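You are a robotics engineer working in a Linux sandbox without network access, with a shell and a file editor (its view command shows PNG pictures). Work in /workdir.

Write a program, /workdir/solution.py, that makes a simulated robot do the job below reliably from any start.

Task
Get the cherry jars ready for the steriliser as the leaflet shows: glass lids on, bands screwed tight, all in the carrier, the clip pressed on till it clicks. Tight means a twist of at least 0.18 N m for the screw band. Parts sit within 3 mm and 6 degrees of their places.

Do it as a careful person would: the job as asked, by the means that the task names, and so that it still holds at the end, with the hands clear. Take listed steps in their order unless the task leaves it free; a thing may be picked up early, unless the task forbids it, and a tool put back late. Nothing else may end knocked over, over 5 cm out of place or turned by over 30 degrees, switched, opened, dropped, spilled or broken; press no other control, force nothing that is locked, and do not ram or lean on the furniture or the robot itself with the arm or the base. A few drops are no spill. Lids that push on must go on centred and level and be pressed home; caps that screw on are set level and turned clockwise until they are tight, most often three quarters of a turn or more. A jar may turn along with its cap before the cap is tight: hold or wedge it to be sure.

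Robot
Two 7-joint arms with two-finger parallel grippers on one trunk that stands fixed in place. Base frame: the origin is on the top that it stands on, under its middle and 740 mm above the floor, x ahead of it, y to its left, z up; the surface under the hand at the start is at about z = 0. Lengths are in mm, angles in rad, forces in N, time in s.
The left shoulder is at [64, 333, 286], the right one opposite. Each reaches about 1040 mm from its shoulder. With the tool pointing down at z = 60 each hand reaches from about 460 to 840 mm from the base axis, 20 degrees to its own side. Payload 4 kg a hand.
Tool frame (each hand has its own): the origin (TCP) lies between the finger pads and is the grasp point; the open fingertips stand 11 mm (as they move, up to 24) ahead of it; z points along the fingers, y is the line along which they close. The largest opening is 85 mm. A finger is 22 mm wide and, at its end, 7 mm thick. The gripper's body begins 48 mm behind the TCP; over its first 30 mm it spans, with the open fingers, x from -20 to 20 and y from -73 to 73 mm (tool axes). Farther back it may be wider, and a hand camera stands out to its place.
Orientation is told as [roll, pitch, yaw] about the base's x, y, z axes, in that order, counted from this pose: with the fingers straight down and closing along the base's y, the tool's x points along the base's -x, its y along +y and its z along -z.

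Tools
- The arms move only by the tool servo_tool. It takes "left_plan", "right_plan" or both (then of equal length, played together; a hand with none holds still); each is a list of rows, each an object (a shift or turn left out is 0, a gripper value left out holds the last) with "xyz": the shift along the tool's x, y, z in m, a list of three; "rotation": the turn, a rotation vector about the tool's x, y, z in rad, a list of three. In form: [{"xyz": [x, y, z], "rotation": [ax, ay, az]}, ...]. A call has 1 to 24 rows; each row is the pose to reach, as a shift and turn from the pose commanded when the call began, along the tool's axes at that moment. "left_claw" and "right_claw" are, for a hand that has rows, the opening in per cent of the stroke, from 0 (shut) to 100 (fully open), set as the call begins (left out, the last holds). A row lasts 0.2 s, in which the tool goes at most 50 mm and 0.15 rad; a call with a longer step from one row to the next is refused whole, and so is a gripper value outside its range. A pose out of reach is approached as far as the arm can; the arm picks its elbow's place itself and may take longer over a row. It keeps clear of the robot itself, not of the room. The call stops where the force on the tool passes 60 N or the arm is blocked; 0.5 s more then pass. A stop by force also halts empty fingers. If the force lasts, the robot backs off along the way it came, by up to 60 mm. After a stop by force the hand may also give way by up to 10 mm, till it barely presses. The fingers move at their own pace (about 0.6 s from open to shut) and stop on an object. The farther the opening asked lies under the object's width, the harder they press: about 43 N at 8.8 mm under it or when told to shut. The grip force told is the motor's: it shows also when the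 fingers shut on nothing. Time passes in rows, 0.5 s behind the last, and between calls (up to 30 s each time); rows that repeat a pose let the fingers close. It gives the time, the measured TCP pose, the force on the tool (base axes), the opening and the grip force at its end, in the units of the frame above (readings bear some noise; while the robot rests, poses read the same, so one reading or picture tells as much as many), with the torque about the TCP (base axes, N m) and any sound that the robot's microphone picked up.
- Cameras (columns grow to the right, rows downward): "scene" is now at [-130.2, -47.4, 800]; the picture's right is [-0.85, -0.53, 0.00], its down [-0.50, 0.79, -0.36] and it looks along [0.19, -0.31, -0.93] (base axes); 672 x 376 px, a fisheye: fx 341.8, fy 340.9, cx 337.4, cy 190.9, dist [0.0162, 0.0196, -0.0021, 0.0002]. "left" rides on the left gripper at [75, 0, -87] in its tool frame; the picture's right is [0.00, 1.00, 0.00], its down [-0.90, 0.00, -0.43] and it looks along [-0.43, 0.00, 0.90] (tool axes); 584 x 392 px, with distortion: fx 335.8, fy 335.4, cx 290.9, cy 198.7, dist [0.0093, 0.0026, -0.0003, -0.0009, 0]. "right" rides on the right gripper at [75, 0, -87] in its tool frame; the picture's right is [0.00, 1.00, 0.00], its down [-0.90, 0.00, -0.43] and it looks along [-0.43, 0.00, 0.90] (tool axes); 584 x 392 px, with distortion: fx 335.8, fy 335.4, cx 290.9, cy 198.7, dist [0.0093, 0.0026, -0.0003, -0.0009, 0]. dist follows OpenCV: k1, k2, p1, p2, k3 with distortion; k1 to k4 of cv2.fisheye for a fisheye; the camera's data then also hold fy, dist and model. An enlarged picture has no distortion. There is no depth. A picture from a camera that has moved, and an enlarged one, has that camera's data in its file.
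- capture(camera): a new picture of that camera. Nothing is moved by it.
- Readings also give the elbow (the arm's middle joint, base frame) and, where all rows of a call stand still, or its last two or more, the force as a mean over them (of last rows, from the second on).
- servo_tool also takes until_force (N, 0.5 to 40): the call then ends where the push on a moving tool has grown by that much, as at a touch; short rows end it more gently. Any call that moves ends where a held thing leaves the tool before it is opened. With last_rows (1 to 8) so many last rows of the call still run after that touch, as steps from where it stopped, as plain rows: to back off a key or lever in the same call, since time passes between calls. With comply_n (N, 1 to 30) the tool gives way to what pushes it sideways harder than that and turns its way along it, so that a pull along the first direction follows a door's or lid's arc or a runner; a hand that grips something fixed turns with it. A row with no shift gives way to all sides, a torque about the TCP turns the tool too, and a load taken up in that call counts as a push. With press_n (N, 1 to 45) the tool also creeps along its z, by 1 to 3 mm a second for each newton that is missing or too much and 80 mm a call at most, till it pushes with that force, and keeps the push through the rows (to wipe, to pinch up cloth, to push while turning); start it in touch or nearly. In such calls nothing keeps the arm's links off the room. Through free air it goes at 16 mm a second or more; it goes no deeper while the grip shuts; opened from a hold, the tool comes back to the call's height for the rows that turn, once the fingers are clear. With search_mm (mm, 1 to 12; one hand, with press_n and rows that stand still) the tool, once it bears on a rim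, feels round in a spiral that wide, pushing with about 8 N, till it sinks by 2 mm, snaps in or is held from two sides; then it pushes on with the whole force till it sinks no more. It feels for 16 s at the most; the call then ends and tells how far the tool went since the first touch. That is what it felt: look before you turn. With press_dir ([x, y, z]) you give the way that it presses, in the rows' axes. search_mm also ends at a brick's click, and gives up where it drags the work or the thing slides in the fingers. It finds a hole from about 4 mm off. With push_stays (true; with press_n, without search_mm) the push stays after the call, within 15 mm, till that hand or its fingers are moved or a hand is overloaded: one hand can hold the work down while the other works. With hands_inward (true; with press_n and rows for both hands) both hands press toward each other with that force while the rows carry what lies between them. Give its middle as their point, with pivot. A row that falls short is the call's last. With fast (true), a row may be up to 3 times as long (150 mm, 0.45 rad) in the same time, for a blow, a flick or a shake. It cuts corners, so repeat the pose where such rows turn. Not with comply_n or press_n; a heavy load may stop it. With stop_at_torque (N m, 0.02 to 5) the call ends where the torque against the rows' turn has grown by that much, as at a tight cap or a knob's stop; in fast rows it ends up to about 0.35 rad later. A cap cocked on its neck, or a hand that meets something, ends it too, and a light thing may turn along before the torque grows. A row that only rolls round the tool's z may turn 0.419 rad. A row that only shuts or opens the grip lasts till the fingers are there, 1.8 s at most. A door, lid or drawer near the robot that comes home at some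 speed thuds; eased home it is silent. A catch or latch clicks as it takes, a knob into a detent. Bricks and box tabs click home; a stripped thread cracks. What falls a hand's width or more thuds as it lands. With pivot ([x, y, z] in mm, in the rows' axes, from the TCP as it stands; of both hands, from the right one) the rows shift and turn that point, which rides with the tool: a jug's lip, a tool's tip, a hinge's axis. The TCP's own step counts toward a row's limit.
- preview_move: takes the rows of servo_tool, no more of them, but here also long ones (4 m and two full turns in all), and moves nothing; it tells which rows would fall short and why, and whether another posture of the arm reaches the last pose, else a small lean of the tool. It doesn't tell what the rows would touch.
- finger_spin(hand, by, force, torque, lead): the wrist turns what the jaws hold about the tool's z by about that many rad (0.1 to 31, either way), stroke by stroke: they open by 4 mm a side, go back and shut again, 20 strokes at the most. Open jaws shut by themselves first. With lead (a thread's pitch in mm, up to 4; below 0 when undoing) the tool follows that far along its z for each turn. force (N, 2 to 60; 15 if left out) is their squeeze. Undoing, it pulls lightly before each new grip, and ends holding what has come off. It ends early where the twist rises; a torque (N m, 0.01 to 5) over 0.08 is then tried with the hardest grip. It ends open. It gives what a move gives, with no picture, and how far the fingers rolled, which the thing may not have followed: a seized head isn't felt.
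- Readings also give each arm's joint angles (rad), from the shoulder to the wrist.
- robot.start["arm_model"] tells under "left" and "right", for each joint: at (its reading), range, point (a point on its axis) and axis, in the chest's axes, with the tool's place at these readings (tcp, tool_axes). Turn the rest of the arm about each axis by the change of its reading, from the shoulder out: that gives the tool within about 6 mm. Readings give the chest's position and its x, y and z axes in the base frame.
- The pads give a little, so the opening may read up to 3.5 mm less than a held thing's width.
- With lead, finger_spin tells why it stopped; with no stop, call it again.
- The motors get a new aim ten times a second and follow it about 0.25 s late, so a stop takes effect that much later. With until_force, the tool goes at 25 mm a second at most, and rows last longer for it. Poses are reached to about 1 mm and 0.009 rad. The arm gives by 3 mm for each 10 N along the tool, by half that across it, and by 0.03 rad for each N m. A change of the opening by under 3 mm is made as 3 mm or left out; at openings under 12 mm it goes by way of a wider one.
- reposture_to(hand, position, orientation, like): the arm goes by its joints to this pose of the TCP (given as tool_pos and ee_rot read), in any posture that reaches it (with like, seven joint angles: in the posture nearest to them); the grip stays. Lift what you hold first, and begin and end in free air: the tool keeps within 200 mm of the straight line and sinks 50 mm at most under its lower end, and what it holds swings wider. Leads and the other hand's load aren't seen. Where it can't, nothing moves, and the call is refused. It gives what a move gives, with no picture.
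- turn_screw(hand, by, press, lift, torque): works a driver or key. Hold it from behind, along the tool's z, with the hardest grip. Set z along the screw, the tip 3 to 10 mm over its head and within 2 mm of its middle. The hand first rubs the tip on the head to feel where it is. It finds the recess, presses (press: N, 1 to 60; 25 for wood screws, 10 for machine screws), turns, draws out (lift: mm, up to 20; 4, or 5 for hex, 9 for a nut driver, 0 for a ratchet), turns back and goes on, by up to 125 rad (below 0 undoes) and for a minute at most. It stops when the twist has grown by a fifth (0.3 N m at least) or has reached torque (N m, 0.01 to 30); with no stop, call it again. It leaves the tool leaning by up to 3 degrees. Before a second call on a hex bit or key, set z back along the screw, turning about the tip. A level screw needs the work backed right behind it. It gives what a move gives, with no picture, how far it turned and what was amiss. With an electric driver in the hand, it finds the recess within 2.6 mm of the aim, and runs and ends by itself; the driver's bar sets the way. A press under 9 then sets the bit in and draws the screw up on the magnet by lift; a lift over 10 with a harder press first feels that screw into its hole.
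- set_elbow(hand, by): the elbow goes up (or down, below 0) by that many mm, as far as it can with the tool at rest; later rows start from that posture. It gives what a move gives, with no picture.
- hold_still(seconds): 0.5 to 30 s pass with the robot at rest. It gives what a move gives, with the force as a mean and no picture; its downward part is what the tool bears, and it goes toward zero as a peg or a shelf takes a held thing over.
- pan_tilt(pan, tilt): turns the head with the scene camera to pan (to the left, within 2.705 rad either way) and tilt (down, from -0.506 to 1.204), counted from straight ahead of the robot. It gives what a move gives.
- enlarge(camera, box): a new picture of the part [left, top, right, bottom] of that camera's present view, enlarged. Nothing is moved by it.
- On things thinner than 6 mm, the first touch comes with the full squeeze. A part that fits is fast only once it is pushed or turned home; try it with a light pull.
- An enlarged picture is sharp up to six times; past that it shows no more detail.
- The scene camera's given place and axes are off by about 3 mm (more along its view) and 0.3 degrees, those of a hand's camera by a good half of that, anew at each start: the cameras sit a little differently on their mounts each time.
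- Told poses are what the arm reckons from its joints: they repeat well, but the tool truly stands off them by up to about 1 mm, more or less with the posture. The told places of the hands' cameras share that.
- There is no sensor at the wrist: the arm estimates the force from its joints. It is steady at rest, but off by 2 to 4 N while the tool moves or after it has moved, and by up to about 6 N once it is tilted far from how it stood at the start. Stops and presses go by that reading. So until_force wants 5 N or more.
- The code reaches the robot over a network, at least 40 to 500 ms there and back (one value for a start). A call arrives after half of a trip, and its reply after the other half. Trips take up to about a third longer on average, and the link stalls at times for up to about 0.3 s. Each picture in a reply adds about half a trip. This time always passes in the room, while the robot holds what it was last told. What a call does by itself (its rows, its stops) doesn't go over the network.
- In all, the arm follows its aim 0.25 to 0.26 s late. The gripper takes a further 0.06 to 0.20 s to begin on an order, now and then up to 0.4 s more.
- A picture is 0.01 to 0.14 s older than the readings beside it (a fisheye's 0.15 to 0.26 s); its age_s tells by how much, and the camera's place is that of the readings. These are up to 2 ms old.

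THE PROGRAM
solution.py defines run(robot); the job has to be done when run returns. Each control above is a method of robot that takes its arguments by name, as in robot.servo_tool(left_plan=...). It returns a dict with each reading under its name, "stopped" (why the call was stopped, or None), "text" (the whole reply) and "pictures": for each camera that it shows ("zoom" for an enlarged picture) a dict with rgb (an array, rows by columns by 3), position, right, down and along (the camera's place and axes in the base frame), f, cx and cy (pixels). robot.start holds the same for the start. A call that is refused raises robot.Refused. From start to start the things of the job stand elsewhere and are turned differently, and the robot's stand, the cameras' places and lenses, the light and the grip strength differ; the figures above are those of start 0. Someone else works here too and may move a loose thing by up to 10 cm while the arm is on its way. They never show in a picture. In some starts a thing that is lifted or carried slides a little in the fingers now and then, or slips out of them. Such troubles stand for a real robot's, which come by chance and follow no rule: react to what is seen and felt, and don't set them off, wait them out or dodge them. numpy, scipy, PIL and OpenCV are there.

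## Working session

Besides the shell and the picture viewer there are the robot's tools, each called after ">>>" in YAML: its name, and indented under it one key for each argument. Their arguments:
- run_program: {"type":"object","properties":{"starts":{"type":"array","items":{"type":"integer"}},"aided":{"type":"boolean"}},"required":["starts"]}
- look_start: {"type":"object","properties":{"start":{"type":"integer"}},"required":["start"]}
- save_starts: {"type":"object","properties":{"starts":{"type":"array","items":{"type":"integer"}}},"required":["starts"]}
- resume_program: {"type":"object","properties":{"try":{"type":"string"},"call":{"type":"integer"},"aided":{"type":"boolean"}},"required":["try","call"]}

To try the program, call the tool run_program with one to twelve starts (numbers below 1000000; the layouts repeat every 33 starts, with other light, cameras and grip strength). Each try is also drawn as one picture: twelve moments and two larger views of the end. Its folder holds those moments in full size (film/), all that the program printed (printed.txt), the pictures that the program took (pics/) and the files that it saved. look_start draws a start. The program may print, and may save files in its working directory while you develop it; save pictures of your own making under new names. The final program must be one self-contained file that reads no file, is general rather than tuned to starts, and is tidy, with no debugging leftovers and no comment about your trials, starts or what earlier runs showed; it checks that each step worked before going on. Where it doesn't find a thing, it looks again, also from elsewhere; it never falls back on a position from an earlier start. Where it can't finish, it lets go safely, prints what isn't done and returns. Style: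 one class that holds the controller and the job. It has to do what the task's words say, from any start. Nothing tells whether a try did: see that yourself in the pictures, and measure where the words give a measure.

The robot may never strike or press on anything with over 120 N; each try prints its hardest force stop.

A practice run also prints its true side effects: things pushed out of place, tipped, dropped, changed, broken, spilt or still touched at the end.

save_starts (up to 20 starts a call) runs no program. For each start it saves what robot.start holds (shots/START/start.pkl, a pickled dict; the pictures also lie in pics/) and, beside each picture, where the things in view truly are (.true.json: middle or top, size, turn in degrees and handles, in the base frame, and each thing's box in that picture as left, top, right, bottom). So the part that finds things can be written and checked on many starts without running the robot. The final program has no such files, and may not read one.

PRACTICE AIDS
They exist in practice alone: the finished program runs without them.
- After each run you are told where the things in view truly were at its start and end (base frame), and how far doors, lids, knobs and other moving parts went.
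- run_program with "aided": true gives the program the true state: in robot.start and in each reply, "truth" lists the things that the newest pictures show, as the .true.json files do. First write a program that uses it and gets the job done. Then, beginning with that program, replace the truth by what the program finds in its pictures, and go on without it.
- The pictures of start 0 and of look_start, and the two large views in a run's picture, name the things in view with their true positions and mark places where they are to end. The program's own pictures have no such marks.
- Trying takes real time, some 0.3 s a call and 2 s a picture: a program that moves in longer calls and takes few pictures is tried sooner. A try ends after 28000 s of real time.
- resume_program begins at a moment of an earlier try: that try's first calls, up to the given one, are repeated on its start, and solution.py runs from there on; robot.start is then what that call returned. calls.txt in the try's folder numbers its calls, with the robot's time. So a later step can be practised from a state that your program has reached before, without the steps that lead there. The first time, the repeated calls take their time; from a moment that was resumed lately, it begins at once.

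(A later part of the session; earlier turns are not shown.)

```bash
cd /workdir && cat src/f_job.py
```

```text
    # ------------------------------------------------------------------ the job

    def run(self):
        try:
            self.survey()
            for name in ("jar", "lid", "band"):
                self.fetch(name)
            for ring in self.rings:
                self.screw(ring)
            self.sounds.clear()
            self.fetch("clip")
            self.press_clip()
        except (RuntimeError, self.robot.Refused) as trouble:
            undone = [f"{self.wanted(name)} {name}(s) to put in place" for name in KINDS if self.wanted(name)]
            undone += [f"{sum(not ring.tight for ring in self.rings)} band(s) to tighten", "the clip to press on"]
            print(f"Not finished: {trouble}. Left to do: {', '.join(undone)}.")
        for hand in SIDE:
            self.let_go(hand)

    def let_go(self, hand):
        """Sets down whatever the hand still holds, and takes it clear."""
        width = self.state[hand + "_width"]
        if width > 5 and self.state[hand + "_gripper_force"] > 10:
            self.feel(hand, self.pose(hand) * (1 - UP))
            self.grip(hand, width + 12)
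        self.rise(hand, 250)

    def fetch(self, name):
        """Brings all parts of this kind to their places."""
        fruitless = 0
        for _ in range(16):
            plan = self.approach(name)
            if plan is None:
                fruitless += 1
                if fruitless > 2:
                    break
                self.misses.clear()
                self.survey(thorough=True)
            elif not self.sight(plan):
                self.start_over(name, plan.take)
            elif not self.plan_lift(plan):
                continue
            elif not self.take(plan):
                self.start_over(name, plan.take)
            elif not self.put(plan):
                self.start_over(name, plan.put)
            if not self.wanted(name):
                return
        raise RuntimeError(f"a {name} could not be found, reached or seated")

    def start_over(self, name, pose):
        self.misses.append((name, pose))
        self.survey()

    def approach(self, name):
        """Takes a hand above a part of this kind and gives the plan for it, or None.

        A part that no hand can bring to its place in one go is moved to a handier spot first.
        """
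        parts = sorted((part for part in self.loose if part.kind == name),
                       key=lambda part: np.linalg.norm(part.at[:2] - self.carrier[:2]))
        goals = [self.post_goal()] if name == "clip" else [
            self.ring_goal(name, ring) for ring in self.rings if len(ring.holds) == list(KINDS).index(name)]
        for plan in itertools.chain(
                *(self.plan_carries(part, goals, LEANS) for part in parts),
                *(self.plan_carries(part, self.table_goals(part), RELAY_LEANS) for part in parts)):
            whole = np.vstack([self.line(plan.entry, plan.take), plan.path, plan.put])
            if self.send(plan.hand, plan.q) and self.reachable(plan.hand, whole):
                return plan
        return None

    def sight(self, plan):
        """Looks at the part and its neighbours from close by. Tells whether it is still there."""
        hand, part = plan.hand, plan.part
        self.move(hand, plan.take + UP * HOVER, 45.0, **{hand + "_claw": (KINDS[part.kind].width + 20) / 0.85})
        view = self.look(hand)
        for other in sorted(self.loose, key=lambda other: np.linalg.norm(other.at - part.at))[:4]:
            foot = self.spot(view, other.kind, other.at, 24)
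            if foot is not None:
                other.at = foot
            elif other is part:
                return False
        plan.take = self.grip_pose(part.kind, part.at, *plan.take[3:])
        return True

    def take(self, plan):
        """Grips the part. Tells whether it is between the fingers."""
        hand, name = plan.hand, plan.part.kind
        self.move(hand, plan.take + UP * (HOVER - 10))
        if any(self.feel(hand, plan.take) < 3 for _ in range(2)):
            self.grip(hand, 0)
            if self.holds(hand, name):
                return True
            self.grip(hand, KINDS[name].width + 20)
        return False

    def put(self, plan):
        """Carries the part to its goal and seats it there, or else brings it back. Tells whether it is seated."""
        hand, part, goal = plan.hand, plan.part, plan.goal
        lifted = plan.take[2] + 15
        stopped = self.rise(hand, lifted) or self.follow(hand, plan.path[plan.path[:, 2] > lifted])
        for _ in range(3):
            pose = None if stopped or not self.holds(hand, part.kind) else self.aim(plan)
            if pose is None:
                break
            if self.seat(hand, pose, 7):
                pose = self.pose(hand)
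                self.grip(hand, KINDS[part.kind].width + 12)
                self.rise(hand, pose[2] + HOVER)
                if self.confirm(hand, part, goal):
                    return True
                self.feel(hand, pose)
                self.grip(hand, 0)
            stopped = self.rise(hand, plan.path[-1, 2]) or self.move(hand, plan.path[-1])
        if self.holds(hand, part.kind):
            nearest = np.linalg.norm(plan.path[:, :3] - self.pose(hand)[:3], axis=1).argmin()
            back = plan.path[nearest::-1]
            self.move(hand, back[0])
            self.follow(hand, back[back[:, 2] > plan.take[2] + 30])
            self.feel(hand, self.pose(hand) * (1 - UP))
        self.grip(hand, KINDS[part.kind].width + 12)
        return False

    def aim(self, plan):
        """The pose that seats the held part, from a picture of it and its goal; None if there is none."""
        hand, name, goal = plan.hand, plan.part.kind, plan.goal
        view = self.look(hand)
        held = self.spot_held(view, hand, name)
        if held is None:
            return None
        if goal.foot[2] > 0:
            if not (self.find_top(view, goal.ring) if name in ("lid", "band") else
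                    self.set_carrier(self.spot_carrier(view, self.carrier, 16, 0.12))):
                return None
            goal.foot[:2] = goal.ring.at if goal.ring else self.carrier[:2]
        (foot, tilt), (tcp, axes), here = held, self.tool(hand), self.pose(hand)
        pose = here - [0, 0, 0, 0, tilt * (abs(tilt) > 0.025)]
        pose[:3] = goal.foot - self.frame(pose) @ axes.T @ (foot - tcp)
        above = np.r_[pose[:2], here[2], pose[3:]]
        path = np.vstack([self.line(here, above), self.line(above, pose)])
        room = self.rehearse(hand, self.joints(hand)[None], path[None], KINDS[name].width + 4, [plan.part, goal.ring])[0]
        return pose if room[0] > 0 and not self.move(hand, above) else None

    def find_top(self, view, ring):
        """Finds the top of what stands in a ring, and with it the carrier. Tells whether it shows."""
        foot = self.spot(view, self.top(ring), np.r_[ring.at, ring.seat], 16)
        return foot is not None and self.set_carrier(self.carrier + np.r_[foot[:2] - ring.at, 0])

    def seat(self, hand, pose, slack):
        """Lowers the held part till it touches, and shifts it a little while it does so too early."""
        for nudge in NUDGES:
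            goal = pose + np.r_[self.frame(pose)[:2, :2] @ nudge, 0, 0, 0]
            if any(nudge):
                self.rise(hand, self.pose(hand)[2] + 4)
                self.move(hand, np.r_[goal[:2], self.pose(hand)[2:]])
            short = self.feel(hand, goal - UP * 14)
            if short < 14 + slack:
                return short > 1.5
        return False

    def confirm(self, hand, part, goal):
        """Looks whether the part sits at its goal, and takes note if so."""
        for _ in range(2):
            foot = self.spot(self.look(hand), part.kind.replace("jar", "mouth"), goal.foot, 8)
            if foot is not None and np.linalg.norm(foot - goal.foot) < 4.5:
                break
            self.rise(hand, self.pose(hand)[2] + 25)
        else:
            return False
        part.at = foot
        if goal.foot[2] > 0:
            self.loose = [other for other in self.loose if other is not part]
            self.clip_on = goal.ring is None
        if goal.ring:
            goal.ring.holds.append(part.kind)
            goal.ring.seat = goal.foot[2]
        return True

    def screw(self, ring):
        for _ in range(4):
            if self.run_down(ring) and self.tighten(ring):
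                return
            self.survey(thorough=True)
        raise RuntimeError("a band could not be screwed tight")

    def run_down(self, ring):
        """Turns a band down its thread, stroke by stroke. Tells whether its height shows that it is down."""
        tops = sorted(self.plan_strokes(ring), key=lambda top: (-top.half, top.hand != self.busy))
        top = next((top for top in tops if self.send(top.hand, top.q)), None)
        if top is None or not self.find_top(self.look(top.hand), ring):
            return False
        hand, band = top.hand, KINDS["band"]
        grip = np.r_[ring.at, top.grip[2:]]
        touch = np.r_[ring.at, BAND_DOWN + band.height + self.tip(36), grip[3:]]
        for attempt in range(3):
            self.rise(hand, touch[2] + 18)
            self.move(hand, touch + UP * 18, **{hand + "_claw": 36 / 0.85})
            high = self.feel(hand, touch - UP * 8) - 8
            self.rise(hand, touch[2] + 18)
            if not 1.5 < high < 10 or attempt == 2:
                break
            self.grip(hand, 64)
            self.feel(hand, grip + UP * high)
            self.roll(hand, -top.half)
            strokes = int(np.ceil((high / PITCH * np.pi + 0.7) / top.half))
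            for left in reversed(range(strokes)):
                self.grip(hand, 0)
                self.roll(hand, 2 * top.half, 0.3, press_n=10)
                self.grip(hand, 64)
                self.move(hand, grip + UP * high * left / strokes - TURN * top.half)
                self.roll(hand, -top.half * (2 if left else 1))
        self.move(hand, np.r_[ring.at, top.entry[2:]], **{hand + "_claw": 64 / 0.85})
        ring.seat = BAND_DOWN + np.clip(high, 0, 6)
        return abs(high) <= 2.5

    def tighten(self, ring):
        """Twists a band tight while the other hand holds the jar. Tells whether it is, and stands in its ring."""
        for plan in self.plan_twists(ring):
            top, hold = plan.top, plan.hold
            hand, helper = top.hand, OTHER[top.hand]
            approach = np.vstack([self.line(hold.entry, hold.back), self.line(hold.back, hold.grip)])
            if self.send(hand, top.q) and self.travel(helper, hold.q) and self.reachable(helper, approach):
                break
        else:
            return False
        if not self.find_top(self.look(hand), ring):
            return False
        offset = np.r_[ring.at - top.grip[:2], 0, 0, 0]
        grip, lift = top.grip + offset, plan.lift + offset
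        self.grip(helper, 70)
        self.move(hand, grip + UP * 35, **{hand + "_claw": 64 / 0.85})
        if self.feel(hand, grip) < 3:
            self.grip(hand, 0)
        if self.holds(hand, "band") and not (self.follow(hand, lift) or self.roll(hand, -TIGHT_STROKE)):
            if all(self.feel(helper, pose + offset) < 4 for pose in (hold.back, hold.grip)):
                self.grip(helper, 0)
                ring.tight = self.twist(hand, helper)
                self.grip(helper, 70)
                self.move(helper, hold.back + offset, 20.0)
            self.move(helper, hold.entry + offset)
        if plan.shift[2] and self.holds(hand, "band"):
            self.move(hand, grip + UP * plan.shift[2])
            self.seat(hand, grip, 12)
        self.grip(hand, 64)
        self.rise(hand, top.entry[2])
        self.move(hand, top.entry)
        self.park(helper)
        foot = self.spot(self.look(hand), "band", np.r_[ring.at, BAND_DOWN], 8)
        return ring.tight and foot is not None and np.linalg.norm(foot[:2] - ring.at) < 5

    def twist(self, hand, helper):
        """Turns the band till both arms bear the torque. Tells whether they do."""
        def torques():
            return np.array([-self.state[hand + "_wrist_torque"][2], self.state[helper + "_wrist_torque"][2]])

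        start = self.pose(hand)
        end = start - TURN * 2 * TIGHT_STROKE
        for _ in range(10):
            if not (self.holds(hand, "band") and self.holds(helper, "jar")):
                break
            idle = torques()
            self.roll(hand, 2 * TIGHT_STROKE, 0.05, stop_at_torque=0.3)
            for _ in range(20):
                borne = torques() - idle
                if borne.min() > TIGHT_TORQUE or borne.mean() > 1.5 * TIGHT_TORQUE:
                    return True
                if self.pose(hand, end)[3] < end[3] + 0.01 or self.roll(hand, 0.03):
                    break
            self.grip(hand, 64)
            self.move(hand, start)
            self.grip(hand, 0)
        return False

    def press_clip(self):
        """Presses on the clip's knob with the shut fingers, harder and harder till it is heard to click."""
        clip, options = KINDS["clip"], []
        for hand, lean in itertools.product(SIDE, (0, 0.15, -0.15)):
            poses = np.array([(*self.carrier[:2], clip.seat + clip.height, yaw, lean) for yaw in YAWS])
            poses[:, :3] -= self.tip(0) * self.frame(poses)[..., 2]
            rooms, entries = self.rate_columns(hand, poses, 40, [])
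            for room, pose, q in zip(rooms, poses, self.posture(hand, entries)):
                if room > 0:
                    cost = 50 / (room + 2) + 60 * abs(lean) + np.abs(q - self.joints(hand)).sum()
                    options.append((cost, hand, pose, q))
        for _, hand, pose, q in sorted(options, key=lambda option: option[0])[:30:6]:
            foot = self.send(hand, q) and self.spot(self.look(hand), "clip", np.r_[self.carrier[:2], clip.seat], 16)
            if not np.any(foot):
                self.survey()
                continue
            pose[:2] += foot[:2] - self.carrier[:2]
            self.move(hand, pose + UP * 20, **{hand + "_claw": 0})
            if abs(self.feel(hand, pose - UP * 10) - 11) < 5:
                for force in (15, 25, 35, 45):
                    if not self.clicked():
                        self.follow(hand, np.tile(self.pose(hand), (5, 1)), press_n=force)
                if not self.clicked():
                    self.move(hand, self.pose(hand) - UP * GIVE * 11, 0.7)
            self.rise(hand, FREE_Z)
            self.grip(hand, 85)
            if self.clicked():
                return
        raise RuntimeError("the clip did not click")

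    def clicked(self):
        return any(re.search("snap|click", sound) for sound in self.sounds)


def run(robot):
    JarPacker(robot).run()
```

```bash
cd /workdir && cat src/e_see.py src/e_survey.py
```

```text
    # ------------------------------------------------------------------ pictures

    def look(self, camera):
        """Takes a picture and works out its edges and its colours relative to the table's."""
        view = SimpleNamespace(**self.call("capture", camera=camera)["pictures"][camera])
        view.axes = np.array([view.right, view.down, view.along], float).T
        view.eye = np.array(view.position, float)
        if camera in SIDE:
            view.eye -= self.tool(camera)[1] @ self.mounts[camera]
        arms = [self.balls(hand, self.joints(hand)[None], self.state[hand + "_width"]) for hand in SIDE]
        bases = [(*arm.shoulder[:2], height, 56) for arm in self.arms.values() for height in range(20, 320, 40)]
        mast = [np.c_[np.linspace(start, end, 12), np.full(12, radius - 8)] for start, end, radius in MAST_RODS[:2]]
        view.blocks = np.vstack([bases, *mast] + [np.c_[centres[0], radii] for centres, radii in arms])
        shades = cv2.GaussianBlur(np.log(view.rgb.astype(np.float32) + 10), (0, 0), 0.8)
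        view.slopes = [cv2.Sobel(shades, -1, *order, scale=1 / 8) for order in ((1, 0), (0, 1))]
        tints = cv2.GaussianBlur(shades, (0, 0), 0.7) @ TINTS
        bright = tints[tints[..., 2] > np.median(tints[..., 2])]
        table = np.median(bright[bright[:, 0] < np.quantile(bright[:, 0], 0.05) + 0.05], 0)
        small = tints[::3, ::3] - table
        local = np.zeros_like(small)
        for _ in range(12):
            warm, green, _ = np.moveaxis(small - local, -1, 0)
            same = np.float32((warm < 0.06) & (abs(green) < 0.05) & (small[..., 2] > small[..., 0] - 0.3))[..., None]
            sums = cv2.GaussianBlur(np.dstack([same * small, same]), (0, 0), 4)
            local = sums[..., :3] / (sums[..., 3:] + 0.002)
        warm, green, light = np.moveaxis(tints - table - cv2.resize(local, tints.shape[1::-1]), -1, 0)
        tone = tints[..., 0] - table[0]

        def ramp(value, none, full):
            return np.clip((value - none) / (full - none), 0, 1)

        bare = ramp(warm, 0.15, 0.08) * ramp(light, -1.5, -1.1)
        red = ramp(-green - 0.2 * warm, 0.0, 0.12) * ramp(tone, 0.25, 0.4)
        glare = np.maximum(ramp(light, -0.1, 0.1) * (1 - bare), ramp(shades.min(-1), 5.45, 5.53))
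        view.shows = {
            "table": bare, "blue": bare * ramp(tone, 0.13, 0.07), "red": red, "fruit": np.maximum(red, glare),
            "dark": ramp(light, -0.15, -0.6), "glare": glare,
            "brass": np.maximum(ramp(tone, 0.25, 0.45) * ramp(green, -0.06, 0.0), glare),
            "pale": ramp(tone, 0.14, 0.26) * ramp(tone, 0.8, 0.6) * ramp(light, -0.7, -0.4) * (1 - bare),
            "grey": ramp(warm, 0.05, 0.12) * ramp(tone, 0.6, 0.45),
        }
        return view

    @staticmethod
    def project(view, points):
        """The pixels that show these points."""
        x, y, z = np.moveaxis((points - view.eye) @ view.axes, -1, 0)
        k = view.dist
        if view.model == "fisheye":
            aside = np.hypot(x, y) + 1e-9
            angle = np.arctan2(aside, z)
            scale = angle * np.polyval([*k[3::-1], 1], angle ** 2) / aside
            x, y = x * scale, y * scale
        else:
            x, y = x / np.maximum(z, 1e-3), y / np.maximum(z, 1e-3)
            square = np.minimum(x * x + y * y, 2)
            scale = 1 + square * (k[0] + square * k[1]) + 2 * (k[2] * y + k[3] * x) * (square < 2)
            x, y = x * scale + k[3] * square, y * scale + k[2] * square
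        return np.stack([view.f * x + view.cx, view.fy * y + view.cy], -1)

    @staticmethod
    def sample(image, pixels):
        """The image's values at these pixels; 0 outside it."""
        flat = pixels.reshape(-1, 2).astype(np.float32)
        block = np.pad(flat, ((0, 1000 - len(flat) % 1000), (0, 0))).reshape(-1, 1000, 2)
        values = cv2.remap(image, block, None, cv2.INTER_LINEAR)
        return values.reshape(-1, *image.shape[2:])[:len(flat)].reshape(pixels.shape[:-1] + image.shape[2:])

    def visible(self, view, points):
        """Which points are in the picture with no part of the robot, or of its load, in front."""
        pixels = self.project(view, points)
        seen = ((pixels > 2) & (pixels < np.array(view.rgb.shape[1::-1]) - 3)).all(-1)
        rays = points - view.eye
        lengths = np.linalg.norm(rays, axis=-1)
        for *centre, radius in view.blocks:
            offset = centre - view.eye
            if offset @ offset > (radius + 12) ** 2:
                along = rays @ offset / lengths
                seen &= (offset @ offset - along ** 2 > radius ** 2) | (along > lengths) | (along < 0)
        return seen

    def contrast(self, view, points, tangents):
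        """How clearly, from 0 to 1, the picture has an edge through each point along its tangent."""
        pixels = self.project(view, points)
        way = self.project(view, points + tangents / 2) - pixels
        way /= np.linalg.norm(way, axis=-1, keepdims=True) + 1e-9
        across, down = (self.sample(slope, pixels) for slope in view.slopes)
        strength = np.linalg.norm(across * way[..., 1:] - down * way[..., :1], axis=-1)
        return strength / (strength + 0.1)

    def fit(self, view, edges, origin, axes, spans, step):
        """Shifts and turns a model till its edges lie on the picture's.

        edges are points with tangents in the model's frame, which starts at origin with these axes.
        spans say how far it may shift along them and turn about them; step is the first grid's, in mm.
        Gives the origin, the axes and the mean contrast.
        """
        size = np.linalg.norm(edges[:, :3], axis=1).max()
        spans = np.array(spans, float)
        steps = np.array([1, 1, 1, 1 / size, 1 / size, 1 / size]) * step
        counts = np.ceil(spans / steps)
        for _ in range(4):
            grid = steps * np.array(list(itertools.product(*(np.arange(-n, n + 1) for n in counts))))
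            origins = origin + grid[:, :3] @ axes.T
            frames = axes @ Rotation.from_rotvec(grid[:, 3:]).as_matrix()
            scores = np.concatenate([
                self.contrast(view, origins[i:i + 1000, None] + edges[:, :3] @ frames[i:i + 1000].transpose(0, 2, 1),
                              edges[:, 3:] @ frames[i:i + 1000].transpose(0, 2, 1)).mean(1)
                for i in range(0, len(grid), 1000)])
            origin, axes = origins[scores.argmax()], frames[scores.argmax()]
            steps, counts = steps / 2, 2 * (spans > 0)
        return origin, axes, scores.max()

    def calibrate(self, hand):
        """Finds how the hand's camera sits on its mount from where it shows the open finger pads."""
        view = self.look(hand)
        edges = [np.c_[np.linspace(a, b, 8), np.tile(np.subtract(b, a) / 20, (8, 1))] * [1, side, 1, 1, side, 1]
                 for a, b in PAD_EDGES for side in (1, -1)]
        tcp, axes = self.tool(hand)
        origin = self.fit(view, np.vstack(edges), tcp, axes, (5, 5, 6, 0, 0, 0), 0.6)[0]
        self.mounts[hand] = self.mounts[hand] + (origin - tcp) @ axes

    def rims(self, view, name, foot, axes=np.eye(3)):
        """The edges of a thing with its foot at this place that the camera can see, in the thing's frame."""
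        toward = ((view.eye - foot) @ axes)[:2]
        facing = CIRCLE[:, :2] @ toward / (np.linalg.norm(toward) + 1e-9)
        edges = np.vstack([np.c_[CIRCLE * radius + [0, 0, height], np.cross(UP[:3], CIRCLE)][side * facing > -0.1]
                           for radius, height, side in RIMS[name]])
        return edges[self.visible(view, foot + edges[:, :3] @ axes.T)]

    def likeness(self, view, name, feet, radius, height):
        """How far, from 0 to 1, the colours are those of such a thing standing alone at each of these places."""
        toward = (view.eye - feet) * [1, 1, 0]
        scores = 1.0 * (np.linalg.norm(toward, axis=1) < 1.35 * view.eye[2])
        toward /= np.linalg.norm(toward, axis=1, keepdims=True) + 1e-9
        for colour, size, level, ahead in SIGNS[name]:
            alive = scores > 0.15
            points = (feet + ahead * toward)[alive, None] + CIRCLE[::4] * size + [0, 0, level]
            scores[alive] *= self.sample(view.shows[colour], self.project(view, points)).mean(1)
        alive = scores > 0.15
        outline = feet[alive, None] + CIRCLE[::2] * (radius + 9)
        outline[..., 2] += height * (toward[alive] @ CIRCLE[::2].T < 0)
        seen = self.visible(view, outline)
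        bare, red = ((self.sample(view.shows[colour], self.project(view, outline)) * seen).sum(1)
                     / np.maximum(seen.sum(1), 17) for colour in ("table", "red"))
        scores[alive] *= bare ** 2 * (1 - red) ** 2
        scores[alive] *= self.visible(view, feet[alive] + [0, 0, height])
        return scores * alive

    def place(self, view, name, foot, span):
        """Where, within this span of a place, the foot of an upright thing is, and how clear its edges are."""
        edges = self.rims(view, name, foot)
        if len(edges) < 24:
            return foot, 0.0
        step = 1.2 * np.linalg.norm(foot - view.eye) / view.f
        return self.fit(view, edges, foot, np.eye(3), (span, span, 0, 0, 0, 0), step)[::2]

    def spot(self, view, name, foot, span):
        """Where, within this span of a place, a close picture shows an upright thing; None if it doesn't."""
        foot, contrast = self.place(view, name, self.place(view, name, foot, span)[0], 1)
        return foot if contrast > TOPS[name][0] and self.colouring(view, name, foot) > 0.7 else None

    def colouring(self, view, name, foot):
        """The share of a thing's top that has the right colour or gleams."""
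        colour, radius, height = TOPS[name][1:]
        pixels = self.project(view, foot + CIRCLE * radius + [0, 0, height])
        return self.sample(np.maximum(view.shows[colour], view.shows["glare"]), pixels).mean()

    def spot_held(self, view, hand, name):
        """The foot of the part between the fingers and its tilt about their closing line; None if it doesn't show."""
        kind, (tcp, axes), (yaw, lean) = KINDS[name], self.tool(hand), self.pose(hand)[3:]
        level = Rotation.from_euler("z", yaw).as_matrix()
        nip = tcp + kind.depth * axes[:, 2] - [0, 0, 3 * abs(lean)]
        edges = self.rims(view, name, nip - [0, 0, kind.nip], level) - [0, 0, kind.nip, 0, 0, 0]
        nip, turned, contrast = self.fit(view, edges, nip, level, (3.5, 1, 11, 0, 0.1 * (name != "lid"), 0), 0.7)
        foot = nip - kind.nip * turned[:, 2]
        heights = np.arange(kind.nip % 25, kind.height, 25)
        view.blocks = np.vstack([view.blocks, [(*(foot + [0, 0, height]), kind.width / 2 + 2) for height in heights]])
        return (foot, np.arcsin(turned[:, 2] @ level[:, 0])) if contrast > 0.4 else None

    def spot_carrier(self, view, place, span, turn):
        """Where the carrier with all it holds is, within this span and turn of a place; None if it doesn't show."""
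        foot, count, best = np.r_[place[:2], 0], 1 + int(turn / 0.5), (0.3, None)
        step = min(2, 1.5 * np.linalg.norm(foot - view.eye) / view.f)
        for angle in place[2] + np.arange(count) * 2 * turn / count:
            axes, edges, past = Rotation.from_euler("z", angle).as_matrix(), [], SimpleNamespace(**vars(view))
            for ring, spot in sorted(zip(self.rings, RING_SPOTS), key=lambda pair: not pair[0].holds):
                seat = spot + [0, 0, ring.seat]
                edges.append(self.rims(past, self.top(ring), foot + axes @ seat, axes) + np.r_[seat, 0, 0, 0])
                if ring.holds:
                    past.blocks = np.vstack([past.blocks, [(*(foot + axes @ spot)[:2], z, 29) for z in (25, 45, 65)]])
            edges = np.vstack([*edges, self.rims(past, "carrier", foot, axes)])
            if len(edges) > 40:
                found, axes, contrast = self.fit(view, edges, foot, axes, (span, span, 0, 0, 0, turn / count), step)
                if contrast > best[0]:
                    best = contrast, np.r_[found[:2], np.arctan2(axes[1, 0], axes[0, 0])]
        return best[1]

    @staticmethod
    def top(ring):
        """What shows from above in a ring."""
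        return ("ring", "mouth", "lid", "band")[len(ring.holds)]

    # ------------------------------------------------------------------ the survey

    def survey(self, thorough=False):
        """Parks both arms and finds everything on the table, looking again from elsewhere for what is missing."""
        for hand in SIDE:
            self.park(hand)
            self.grip(hand, 85)
            if not self.mounts[hand].any():
                self.calibrate(hand)
        views = [self.look(hand) for hand in SIDE] + self.look_round()
        self.read_table(views)
        for swing, hand in itertools.product(VANTAGES, ("right", "left")):
            if not (self.missing() or thorough and swing == VANTAGES[0]):
                break
            if self.send(hand, self.posture(hand, self.park_pose(hand, swing)[None])[0]):
                views += [self.look(hand)] + self.look_round()
                self.read_table(views)
        if self.carrier is None:
            raise RuntimeError("the carrier is nowhere to be seen")

    def look_round(self):
        views = []
        for pan, tilt in ((-1.4, 1.2), (0.0, 1.0), (1.4, 1.2)):
            self.call("pan_tilt", pan=pan, tilt=tilt)
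            views.append(self.look("scene"))
        return views

    def wanted(self, name):
        """How many parts of this kind have yet to go to the carrier."""
        if name == "clip":
            return int(not self.clip_on)
        return sum(name not in ring.holds for ring in self.rings)

    def missing(self):
        return self.carrier is None or len(self.loose) < sum(map(self.wanted, KINDS))

    def read_table(self, views):
        """Works out from these views what stands where."""
        seen = [self.visible(view, CELLS) for view in views]
        tables, blues, greys = (np.array([self.sample(view.shows[colour], self.project(view, CELLS)) * mask
                                          for view, mask in zip(views, seen)]) for colour in ("table", "blue", "grey"))
        bare, from_head = tables.max(0), [view.model == "fisheye" for view in views]
        patches = cv2.morphologyEx((blues.max(0) > 0.6).astype(np.uint8), cv2.MORPH_OPEN, np.ones((2, 2)))
        _, labels, stats, _ = cv2.connectedComponentsWithStats(patches)
        top = CELLS[labels == 1 + stats[1:, cv2.CC_STAT_AREA].argmax()]
        self.table = cv2.minAreaRect(top[:, :2].astype(np.float32))
        known, self.carrier = self.carrier, None
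        self.loose, self.leaflets, self.clutter = [], [], []
        self.find_leaflets(bare, tables[from_head].max(0), greys[from_head].max(0))
        self.find_carrier(views, known)
        self.find_parts(views)
        self.find_clutter(views, (bare < 0.3) & self.on_table(CELLS, 15), seen)

    def on_table(self, points, inset):
        """Which points lie at least this far inside the table's edges."""
        middle, size, degrees = self.table
        axes = Rotation.from_euler("z", degrees, degrees=True).as_matrix()[:2, :2]
        return (np.abs((points[..., :2] - middle) @ axes) < np.array(size) / 2 - inset).all(-1)

    def shaded(self, view, points, within):
        """Which points lie in or behind something that is known to stand on the table."""
        rays = view.eye - points
        way = points[:, None] + (rays / rays[:, 2:])[:, None] * np.arange(0, 280, 14)[:, None]
        return (self.distance(way) < within).any(1)

    def find_leaflets(self, bare, table, paper):
        """From the head, leaflets show as long straight lines with bare table in front and paper behind."""
        deep, wide = np.meshgrid(np.arange(0, 900, CELL), np.arange(-1100, 1101, CELL), indexing="ij")
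        lines = []
        _, size, degrees = self.table
        across = self.wrap(2 * np.radians(degrees + 90 * (size[0] > size[1]))) / 2
        for facing in across + np.arange(-0.2, 0.21, 0.02):
            c, s = np.cos(facing), np.sin(facing)
            places = np.stack([deep * c - wide * s, deep * s + wide * c], -1)
            gaps, front, face = (self.sample(chart, (places - CELLS[0, 0, :2]) / CELL) for chart in (bare, table, paper))
            scores = self.on_table(places, 90) * np.prod([
                cv2.blur(np.roll(chart, -rows, 0), (31, 1))
                for chart, rows in ((front, -1), (face * (1 - front), 1), (face * (1 - front), 12))], 0)
            for row, column in np.argwhere((scores > 0.15) & (scores == cv2.dilate(scores, np.ones((21, 41))))):
                ends = np.flatnonzero(np.r_[1, gaps[row:row + 4, 1:-1].mean(0), 1] > 0.7)
                first = ends[ends < column].max(initial=max(column - 32, 0))
                last = ends[ends > column].min(initial=min(column + 32, len(wide.T) - 1))
                if last - first > 37:
                    lines.append((scores[row, column], *places[row, [first, last]].mean(0), facing, (last - first) * CELL / 2))
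        for _, *leaflet in sorted(lines, reverse=True):
            if all(np.hypot(leaflet[0] - x, leaflet[1] - y) > 500 for x, y, _, _ in self.leaflets):
                self.leaflets.append(leaflet)

    def sightings(self, views, name, radius, height):
        """Places that look like such a thing, each with its rating and the view that shows it."""
        cells = CELLS[self.on_table(CELLS, 0)]
        feet = np.vstack([cells + [dx, dy, 0] for dx in (0, CELL / 2) for dy in (0, CELL / 2)])
        found = []
        for view in views:
            scores = self.likeness(view, name, feet, radius, height)
            scores[scores > 0] *= ~self.shaded(view, feet[scores > 0] + [0, 0, height], -8)
            for _ in range(6):
                foot = feet[scores.argmax()]
                if scores.max() <= 0:
                    break
                scores[np.linalg.norm(feet - foot, axis=1) < radius] = 0
                foot, contrast = self.place(view, name, foot, 7)
                found.append((contrast * self.likeness(view, name, foot[None], radius, height)[0], foot, view))
        return found

    def find_carrier(self, views, known):
        """Finds the carrier, and how it is turned unless it still stands where it was known to be."""
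        rating, foot, view = max(self.sightings(views, "carrier", 87, 11), key=lambda found: found[0], default=(0,) * 3)
        if known is not None and (rating < 0.08 or np.linalg.norm(foot[:2] - known[:2]) < 14):
            self.carrier = known
        elif rating >= 0.08:
            self.set_carrier(self.spot_carrier(view, foot, 2, np.pi))

    def set_carrier(self, place):
        """Takes note of the carrier's place and turn, if they were found."""
        if place is not None:
            self.carrier = place
            for ring, spot in zip(self.rings, Rotation.from_euler("z", place[2]).apply(RING_SPOTS)):
                ring.at = place[:2] + spot[:2]
        return place is not None

    def find_parts(self, views):
        """Keeps the best sightings, as many of each kind as the job still needs."""
        found = [(rating * 0.6 ** len(self.missed(name, foot)), name, foot, view)
                 for name, kind in KINDS.items() if self.wanted(name)
                 for rating, foot, view in self.sightings(views, name, kind.radius, kind.height)]
        self.found = found
        for rating, name, foot, view in sorted(found, key=lambda sighting: -sighting[0]):
            free = not self.shaded(view, foot + [[0, 0, KINDS[name].nip]], -8)[0] and all(
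                np.linalg.norm(foot - part.at) > KINDS[name].radius + KINDS[part.kind].radius - 12 for part in self.loose)
            if rating > 0.25 and free and sum(part.kind == name for part in self.loose) < self.wanted(name):
                self.loose.append(SimpleNamespace(kind=name, at=foot, rating=rating))

    def find_clutter(self, views, covered, seen):
        """Whatever else covers the table becomes cylinders, as high as no view sees the table through them."""
        points = CELLS[covered]
        covered[covered] = np.any([mask[covered] & ~self.shaded(view, points, 6) for view, mask in zip(views, seen)], 0)
        depths = cv2.distanceTransform(cv2.morphologyEx(covered.astype(np.uint8), cv2.MORPH_OPEN, np.ones((2, 2))),
                                       cv2.DIST_L2, 5)
        points, depths = CELLS[depths > 0], depths[depths > 0]
        levels = np.arange(10.0, 231, 10)
        above = points[:, None] + levels[:, None] * UP[:3]
        clear = np.any([self.sample(view.shows["table"], self.project(view, above)) * self.visible(view, above) > 0.6
                        for view in views], 0)
        tops = np.where(clear.any(1), levels[clear.argmax(1)], levels[-1])
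        while depths.any():
            centre, radius = points[depths.argmax()], (depths.max() + 1.2) * CELL
            inside = np.linalg.norm(points - centre, axis=1) < radius - 4
            self.clutter.append((*centre[:2], radius, tops[inside].max() + 10))
            depths[inside] = 0
```

```bash
cd /workdir && cat dev/build.sh dev/log.py dev/watch.py dev/ev.sh dev/show.py dev/ed.py dev/mock.py dev/mockall.sh dev/off.py dev/data.py; ls runs | tail -20; ls runs/026_start117
```

```text
#!/bin/bash
# build.sh aided|log|final
cd /workdir
case $1 in
 aided) cat src/a_head.py src/b_kin.py src/c_plan.py src/d_move.py src/f_job.py dev/log.py dev/aided.py > solution.py;;
 log) cat src/*.py dev/log.py dev/watch.py > solution.py;;
 final) cat src/*.py > solution.py;;
esac
python -c "import ast;ast.parse(open('/workdir/solution.py').read())"


# ---- development logging ----
import pickle, sys, time as _time
NM={'cherry jar':'jar','glass lid':'lid','screw band':'band','spring clip':'clip'}
class Logged(JarPacker):
    def __init__(self,robot):
        self.log=open('log.txt','w'); self.n=0; self.truth=[]; self.shots=[]
        if 'arm_model' not in robot.start: robot.start['arm_model']=pickle.load(open('/workdir/shots/16/start.pkl','rb'))['arm_model']
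        super().__init__(robot)
    def say(self,*a): print(*a,file=self.log,flush=True)
    def call(self,control,**a):
        f=sys._getframe(1); names=[]
        while f and len(names)<7: names.append(f.f_code.co_name); f=f.f_back
        names='<'.join(n for n in names if n not in('<genexpr>','run','<module>','_run_code','follow','move','f','call'))
        self.n+=1
        try: r=super().call(control,**a)
        except self.robot.Refused as e:
            self.say(self.n,names,control,'REFUSED',e); self.n-=0; raise
        if r.get('truth'): self.truth=r['truth']
        h=a.get('hand') or ('left' if 'left_plan' in a else 'right' if 'right_plan' in a else None)
        ex=[l.split(';')[0][:160] for l in r['text'].split('\n') if l and not l.startswith(('left_','right_','time','chest','head','left joints','right joints','stops so far'))]
        op={k:(round(v,1) if isinstance(v,float) else v) for k,v in a.items() if not k.endswith('_plan') and k not in('hand','position','like','orientation')}
        if control=='capture':
            p=dict(r['pictures'][a['camera']]); p['rgb']=cv2.imencode('.jpg',p['rgb'],[1,96])[1]
            pickle.dump(dict(n=self.n,who=names,cam=a['camera'],pic=p,truth=r.get('truth'),s={k:v for k,v in self.state.items() if k not in('pictures','arm_model','truth','text')}),open('shots.pkl','ab'))
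            self.say(self.n,names,'PIC',a['camera'])
        elif h and control!='preview_move':
            s=self.state; self.say(self.n,f"{s['time']:.0f}s",names,h[0].upper(),len(a.get(h+'_plan',[])),op,s[h+'_tool_pos'],s[h+'_ee_rot'],'F',s[h+'_force'],'Tz',s[h+'_wrist_torque'][2],s[OTHER[h]+'_wrist_torque'][2],'w',s[h+'_width'],ex or '')
        else: self.say(self.n,names,control,op,ex)
        return r
    def tr(self,*names):
        return [(t['name'].split()[-1],t['centre'],t['yaw'],t['tilt']) for t in self.truth if NM.get(t['name']) in names]
def run(robot):
    Dev(robot).run()
HH={'jar':78,'lid':14,'band':21,'clip':28,'carrier':113}; NM['jar carrier']='carrier'
ABORT=True
class Dev(Logged):
    def near(self,name,foot):
        name=name.replace('mouth','jar')
        T=[(np.r_[t['centre'][:2],t['centre'][2]-HH[name]/2]-foot,t['tilt'],t['yaw']) for t in self.truth if NM.get(t['name'])==name]
        if not T: return None
        d,tilt,yaw=min(T,key=lambda t:np.linalg.norm(t[0])); return d.round(1).tolist(),tilt,yaw
    def read_table(self,views):
        t=_time.process_time(); super().read_table(views)
        self.say('TABLE',len(views),f'{_time.process_time()-t:.0f}s','car',None if self.carrier is None else self.carrier.round(2),[(p.kind,p.at[:2].round().tolist(),round(float(getattr(p,'rating',0)),2)) for p in self.loose],np.round(self.leaflets,2).tolist(),len(self.clutter))
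    def survey(self,*a,**k):
        self.say('EVENT survey',sys._getframe(1).f_code.co_name); super().survey(*a,**k)
        odd=[t for t in self.all.values() if t[3]>8]; self.say('ODD',odd)
        if odd and ABORT: raise RuntimeError('odd '+str(odd))
    def call(self,c,**a):
        r=super().call(c,**a)
        if c=='capture':
            if a['camera']=='left' and 'survey'==sys._getframe(3).f_code.co_name or 'survey'==sys._getframe(2).f_code.co_name and a['camera']=='left': self.all={}
            self.all.update({str(t):t for t in self.tr(*KINDS)})
        return r
    all={}
    def spot(self,view,name,foot,span):
        r=super().spot(view,name,foot,span); f,c=self.place(view,name,self.place(view,name,foot,span)[0] if r is None else r,1)
        if c>0: self.say('SPOT',sys._getframe(1).f_code.co_name,name,'NONE' if r is None else 'ok',f'con {c:.2f} col {self.colouring(view,name,f):.2f}','moved',(f-foot)[:2].round(1).tolist(),'true',self.near(name,f)); return r
    def spot_held(self,view,hand,name):
        r=super().spot_held(view,hand,name); self.say('HELD',name,'NONE' if r is None else (round(float(np.degrees(r[1])),1),'true',self.near(name,r[0]))); return r
    def spot_carrier(self,view,place,*a):
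        r=super().spot_carrier(view,place,*a); self.say('CARRIER','NONE' if r is None else ((r-place).round(2).tolist(),round(float(np.degrees(r[2])-90)%120,1),'true',self.near('carrier',r*[1,1,0]))); return r
def _wrap(n):
    def f(self,*a,**k):
        r=getattr(super(Dev,self),n)(*a,**k)
        self.say('RESULT' if r else 'EVENT fail',n,*([a[0].part.kind] if a and hasattr(a[0],'part') else []),self.tr('band','jar') if n in('tighten',) else ''); return r
    setattr(Dev,n,f)
for _n in('sight','take','put','seat','confirm','run_down','tighten','twist'): _wrap(_n)
#!/bin/bash
# ev.sh RUNPAT [n] : first n unusual events per run
for f in /workdir/runs/$1/log.txt; do echo "== $f"; grep -n -e EVENT -e NONE -e 'left the tool' -e heard -e REFUSED -e 'its limit' -e 'ODD \[(' -e 'out of reach' -e blocked $f | grep -v -e 'survey run' -e 'SPOT sight' -e 'EVENT survey' | head -${2:-10} | cut -c1-${3:-210}; done
"""show.py RUN cols w n1 n2 ... : montage of logged pictures (RUN may change by run:n)"""
import sys; sys.path.insert(0,'/workdir/dev')
from data import *; from mt import mont
run,cols,w=sys.argv[1],int(sys.argv[2]),int(sys.argv[3]); ims=[];lab=[]; C={}
for a in sys.argv[4:]:
    if ':' in a: run,a=a.split(':')
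    if run not in C: C[run]={s['n']:s for s in load(run)}
    s=C[run][int(a)]; ims.append(pic(s)['rgb']); lab.append(f"{run[-4:]} {a} {s['who'][5:22]}")
mont(ims,cols,w,labels=lab)
def sub(p,a,b):
    p='/workdir/src/'+p+'.py' if '/' not in p else p
    s=open(p).read(); assert s.count(a)==1,(p,s.count(a),a); open(p,'w').write(s.replace(a,b))
def meth(p,name,new):
    """replace a whole method"""
    import re
    p='/workdir/src/'+p+'.py'; s=open(p).read(); i=s.index('    def '+name+'(')
    m=re.search(r'\n(    def |    @|    # ---|\ndef )',s[i+5:]); k=i+5+m.start()+1 if m else len(s)
    open(p,'w').write(s[:i]+(new.strip('\n')+'\n'+('\n' if m else '') if new else '')+s[k:])
"""kinematic mock: runs the whole job with truth perception; reports plans, routes, least margins"""
import sys,time,pickle,json,glob; sys.path.insert(0,'/workdir/dev')
exec(''.join(open(f).read() for f in sorted(glob.glob('/workdir/src/*.py'))))
from plotl import things
NM={'cherry jar':'jar','glass lid':'lid','screw band':'band','spring clip':'clip'}
class Mock(JarPacker):
    def __init__(j,s,seed=0):
        st=pickle.load(open(f'/workdir/shots/{s}/start.pkl','rb')); super().__init__(SimpleNamespace(start=st,Refused=KeyError)); j.out=[]; j.t=0; j.nrep=0; j.rng=np.random.default_rng(seed)
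        for h in SIDE: j.aims[h]=tuple(v[0] for v in j.chain(h,j.joints(h)[None])[2:]); j.setq(h,j.joints(h))
        for t in things(s):
            c=np.array(t['centre']); a=np.radians(t['yaw'])
            if t['name'] in NM: j.loose.append(j.mk(NM[t['name']],c))
            if t['name']=='jar carrier':
                if seed: a=j.rng.uniform(0,7)
                j.set_carrier(np.r_[c[:2],a+np.pi/2])
            if t['name']=='jar leaflet':
                f=a+np.pi/2; d=np.array([np.cos(f),np.sin(f)]); w=np.array([-d[1],d[0]]); j.leaflets+=[(*(c[:2]-96.5*d),f,220),(*(c[:2]-96.5*d+800*w),f,225)]
                j.table=(c[:2]-290*d+400*w,(820,1800),np.degrees(f))
        if s==5: j.loose.append(j.mk('lid',[182,-445]))
        if s==27: j.loose.append(j.mk('lid',[270,-609]))
        if seed:
            for p in j.loose:
                for _ in range(20):
                    n=p.at+np.r_[j.rng.uniform(-60,60,2),0]
                    if j.distance(n[None]+[0,0,5],[p])[0]>KINDS[p.kind].radius+12: p.at=n; break
        j.clutter=[UNSEEN]
    def mk(j,k,c): return SimpleNamespace(kind=k,at=np.r_[c[:2],0.])
    def setq(j,h,q):
        _,_,p,R=j.chain(h,q[None]); j.state.update({h+'_joint angles':q,h+'_tool_pos':p[0],h+'_ee_rot':Rotation.from_matrix(R[0]@DOWN).as_euler('xyz')})
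    def call(j,c,**a):
        r={'stopped':None,'text':''}
        if c=='reposture_to': j.t+=2+2*np.abs(j.joints(a['hand'])-a['like']).max(); j.nrep+=1; j.setq(a['hand'],np.array(a['like']))
        if c=='servo_tool':
            h='left' if 'left_plan' in a else 'right'; p,R=j.aims[h]; q=j.joints(h)[None]; last=(np.zeros(3),np.eye(3))
            for row in a[h+'_plan']:
                d=np.array(row.get('xyz',[0,0,0]))*1000; T=Rotation.from_rotvec(row.get('rotation',[0,0,0])).as_matrix(); w=Rotation.from_matrix(last[1].T@T).as_rotvec()
                assert np.linalg.norm(d-last[0])<=50.01 and (np.linalg.norm(w)<=0.15 or (np.linalg.norm(d-last[0])<1e-3 and np.abs(w[:2]).max()<1e-4 and abs(w[2])<0.419)),('step',d-last[0],w); last=(d,T)
                A=R@T; q,e=j.pursue(h,q,np.r_[p+R@d,np.arctan2(-A[0,1],A[1,1]),np.arctan2(A[2,0],-A[2,2])][None],4); j.t+=0.2
                lim=j.arms[h].limits
                if e[0]>0.02 or (q<lim[:,0]).any() or (q>lim[:,1]).any(): j.out.append('LIMIT:'+sys._getframe(2).f_code.co_name+sys._getframe(3).f_code.co_name); break
            j.t+=0.8; j.setq(h,q[0])
            if h+'_claw' in a: j.state[h+'_width']=a[h+'_claw']*.85 or j.w
            if 'press_n' in a: j.sounds.append('snap')
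        return r
    def survey(j,thorough=False):
        for h in SIDE: j.park(h)
        if not j.clutter: j.out.append('SURVEY<'+sys._getframe(1).f_code.co_name)
        j.clutter=[]
    def look(j,c): return None
    def spot(j,v,name,foot,span): return foot
    def spot_carrier(j,v,place,*a): return place
    def spot_held(j,v,hand,name):
        k=KINDS[name]; p,R=j.tool(hand); return p+R[:,2]*k.depth-[0,0,k.nip+3*abs(j.pose(hand)[4])],0.
    def feel(j,h,pose):
        f=sys._getframe(1); n=f.f_code.co_name; d={'seat':14,'press_clip':11}.get(n,0)
        if n=='run_down' and j.state[h+'_width']<40: d=8+6.5*(f.f_locals['attempt']==0)
        super().feel(h,pose+UP*d); return d
    def twist(j,h,o): j.roll(h,2*TIGHT_STROKE,.05); return True
    def take(j,p):
        j.w=KINDS[p.part.kind].width
        j.out.append(('~' if p.goal.foot[2]==0 else '')+f'{p.part.kind[0]}{p.hand[0].upper()}'+(f'{p.take[4]:+.1f}' if p.take[4] else '')+(f'h{p.path[:,2].max():.0f}' if p.path[:,2].max()>225 else '')); return super().take(p)
    def plan_twists(j,ring):
        for p in super().plan_twists(ring):
            j.out.append(f'T{p.top.hand[0]}:{np.round(p.shift).astype(int).tolist() if p.shift[0] else p.shift[2]}/{p.hold.room:.0f}{"-" if p.hold.grip[4]<0 else ""}'); yield p
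    def plan_route(j,*a):
        r=super().plan_route(*a)
        if r is None: j.out.append('noroute')
        return r
if __name__=='__main__':
    for s in map(int,sys.argv[1:]):
        t0=time.time(); j=Mock(s%33,s//33); j.run(); print(s,' '.join(j.out),f'| {j.t:.0f}s cpu{time.time()-t0:.0f}',flush=True)
#!/bin/bash
cd /workdir; export OMP_NUM_THREADS=1; a=${1:-0}; b=${2:-32}
(python dev/mock.py $(seq $a 2 $b) > /tmp/a.txt 2>&1 &  python dev/mock.py $(seq $((a+1)) 2 $b) > /tmp/b.txt 2>&1; wait); cat /tmp/a.txt /tmp/b.txt
"""offline JarPacker fed with recorded shots"""
import sys; sys.path.insert(0,'/workdir/dev')
from data import *; from mt import mont
exec(''.join(open(f).read() for f in sorted(glob.glob('/workdir/src/*.py'))))
ST=pickle.load(open('/workdir/shots/16/start.pkl','rb'))
class Off(JarPacker):
    def __init__(j): super().__init__(SimpleNamespace(start=ST,Refused=KeyError)); j.queue=[]
    def call(j,c,**a):
        if c!='capture': return {'stopped':None,'text':''}
        s=j.queue.pop(0); j.state.update({k:v for k,v in s['s'].items() if k.startswith(('left_','right_'))})
        for h in SIDE: j.aims[h]=j.tool(h)
        return {'pictures':{a['camera']:s['pic']}}
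    def view(j,s): j.queue=[s]; return j.look(s['cam'])
def runs(pat='023_*'):
    """yields (name, calibrated Off, shots)"""
    for d in sorted(glob.glob('/workdir/runs/'+pat)):
        S=list(shots(os.path.basename(d))); j=Off()
        if not S: continue
        for h in SIDE:
            j.queue=[next(s for s in S if s['cam']==h and s['s'][h+'_width']>84)]; j.calibrate(h)
        yield os.path.basename(d),j,S
"""datasets: every item = dict(pic,truth,who,cam,run,s)"""
import sys,glob,pickle,json,os; sys.path.insert(0,'/workdir/dev')
import numpy as np,cv2
from sh import load,pic
from plotl import things
os.chdir('/workdir')
NM={'cherry jar':'jar','glass lid':'lid','screw band':'band','spring clip':'clip','jar carrier':'carrier'}
H={'jar':78,'lid':14,'band':21,'clip':28,'carrier':113}
def shots(pat='023_*',who=None):
    for d in sorted(glob.glob('/workdir/runs/'+pat)):
        if not os.path.exists(d+'/shots.pkl'): continue
        for s in load(os.path.basename(d)):
            if who and not any(w in s['who'] for w in who): continue
            s['pic']=pic(s); s['run']=os.path.basename(d); yield s
def starts():
    for k in range(33):
        st=pickle.load(open(f'shots/{k}/start.pkl','rb'))
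        for c in('scene','left','right'): yield dict(pic=st['pictures'][c],truth=things(k),who='start',cam=c,run=f's{k}',s=st,n=0)
def surveys():
    for d in sorted(glob.glob('/workdir/runs/021_*')):
        S=pickle.load(open(d+'/survey.pkl','rb'))
        for c,p in S['pics']: yield dict(pic=p,truth=S['truth'],who='survey',cam=c,run=os.path.basename(d),n=0)
def feet(s,name):
    T=s['truth']; T=T.values() if isinstance(T,dict) else T
    return [np.r_[t['centre'][:2],t['centre'][2]-H[name]/2,t['yaw'],t.get('tilt',0)] for t in T if NM.get(t['name'])==name]
def proj(p,P):
    d=(P-np.array(p['position']))@np.array([p['right'],p['down'],p['along']]).T
    x,y,z=d[...,0],d[...,1],d[...,2]; k=p.get('dist',[0]*5)
    if p.get('model')=='fisheye':
        r=np.hypot(x,y)+1e-9; t=np.arctan2(r,z); t2=t*t; s=t*(1+t2*(k[0]+t2*(k[1]+t2*(k[2]+t2*k[3]))))/r; x,y=x*s,y*s
    else:
        z=np.maximum(z,1); x,y=x/z,y/z; r2=np.minimum(x*x+y*y,4); s=1+r2*(k[0]+r2*k[1])
        x,y=x*s+2*k[2]*x*y+k[3]*(r2+2*x*x),y*s+k[2]*(r2+2*y*y)+2*k[3]*x*y
    return np.stack([p['f']*x+p['cx'],p.get('fy',p['f'])*y+p['cy']],-1)
def samp(im,uv,border=np.nan):
    sh=uv.shape[:-1]; u=uv.reshape(-1,2).astype(np.float32); n=len(u); m=-n%1000
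    u=np.pad(u,((0,m),(0,0))).reshape(-1,1000,2)
    o=cv2.remap(im.astype(np.float32),u,None,cv2.INTER_LINEAR,borderMode=cv2.BORDER_CONSTANT,borderValue=(border,)*4)
    return o.reshape(n+m,-1)[:n].reshape(*sh,-1)
def circ(c,r,z,n=48):
    a=np.arange(n)*2*np.pi/n; return np.c_[c[0]+r*np.cos(a),c[1]+r*np.sin(a),np.full(n,c[2]+z)]
024_start106
024_start107
024_start108
024_start109
024_start99
025_start100
025_start104
025_start115
026_start116
026_start117
026_start118
026_start119
026_start120
026_start121
026_start122
026_start123
026_start124
026_start125
026_start126
026_start127
calls.txt
film
film.png
log.txt
pics
printed.txt
shots.pkl
solution.py
```

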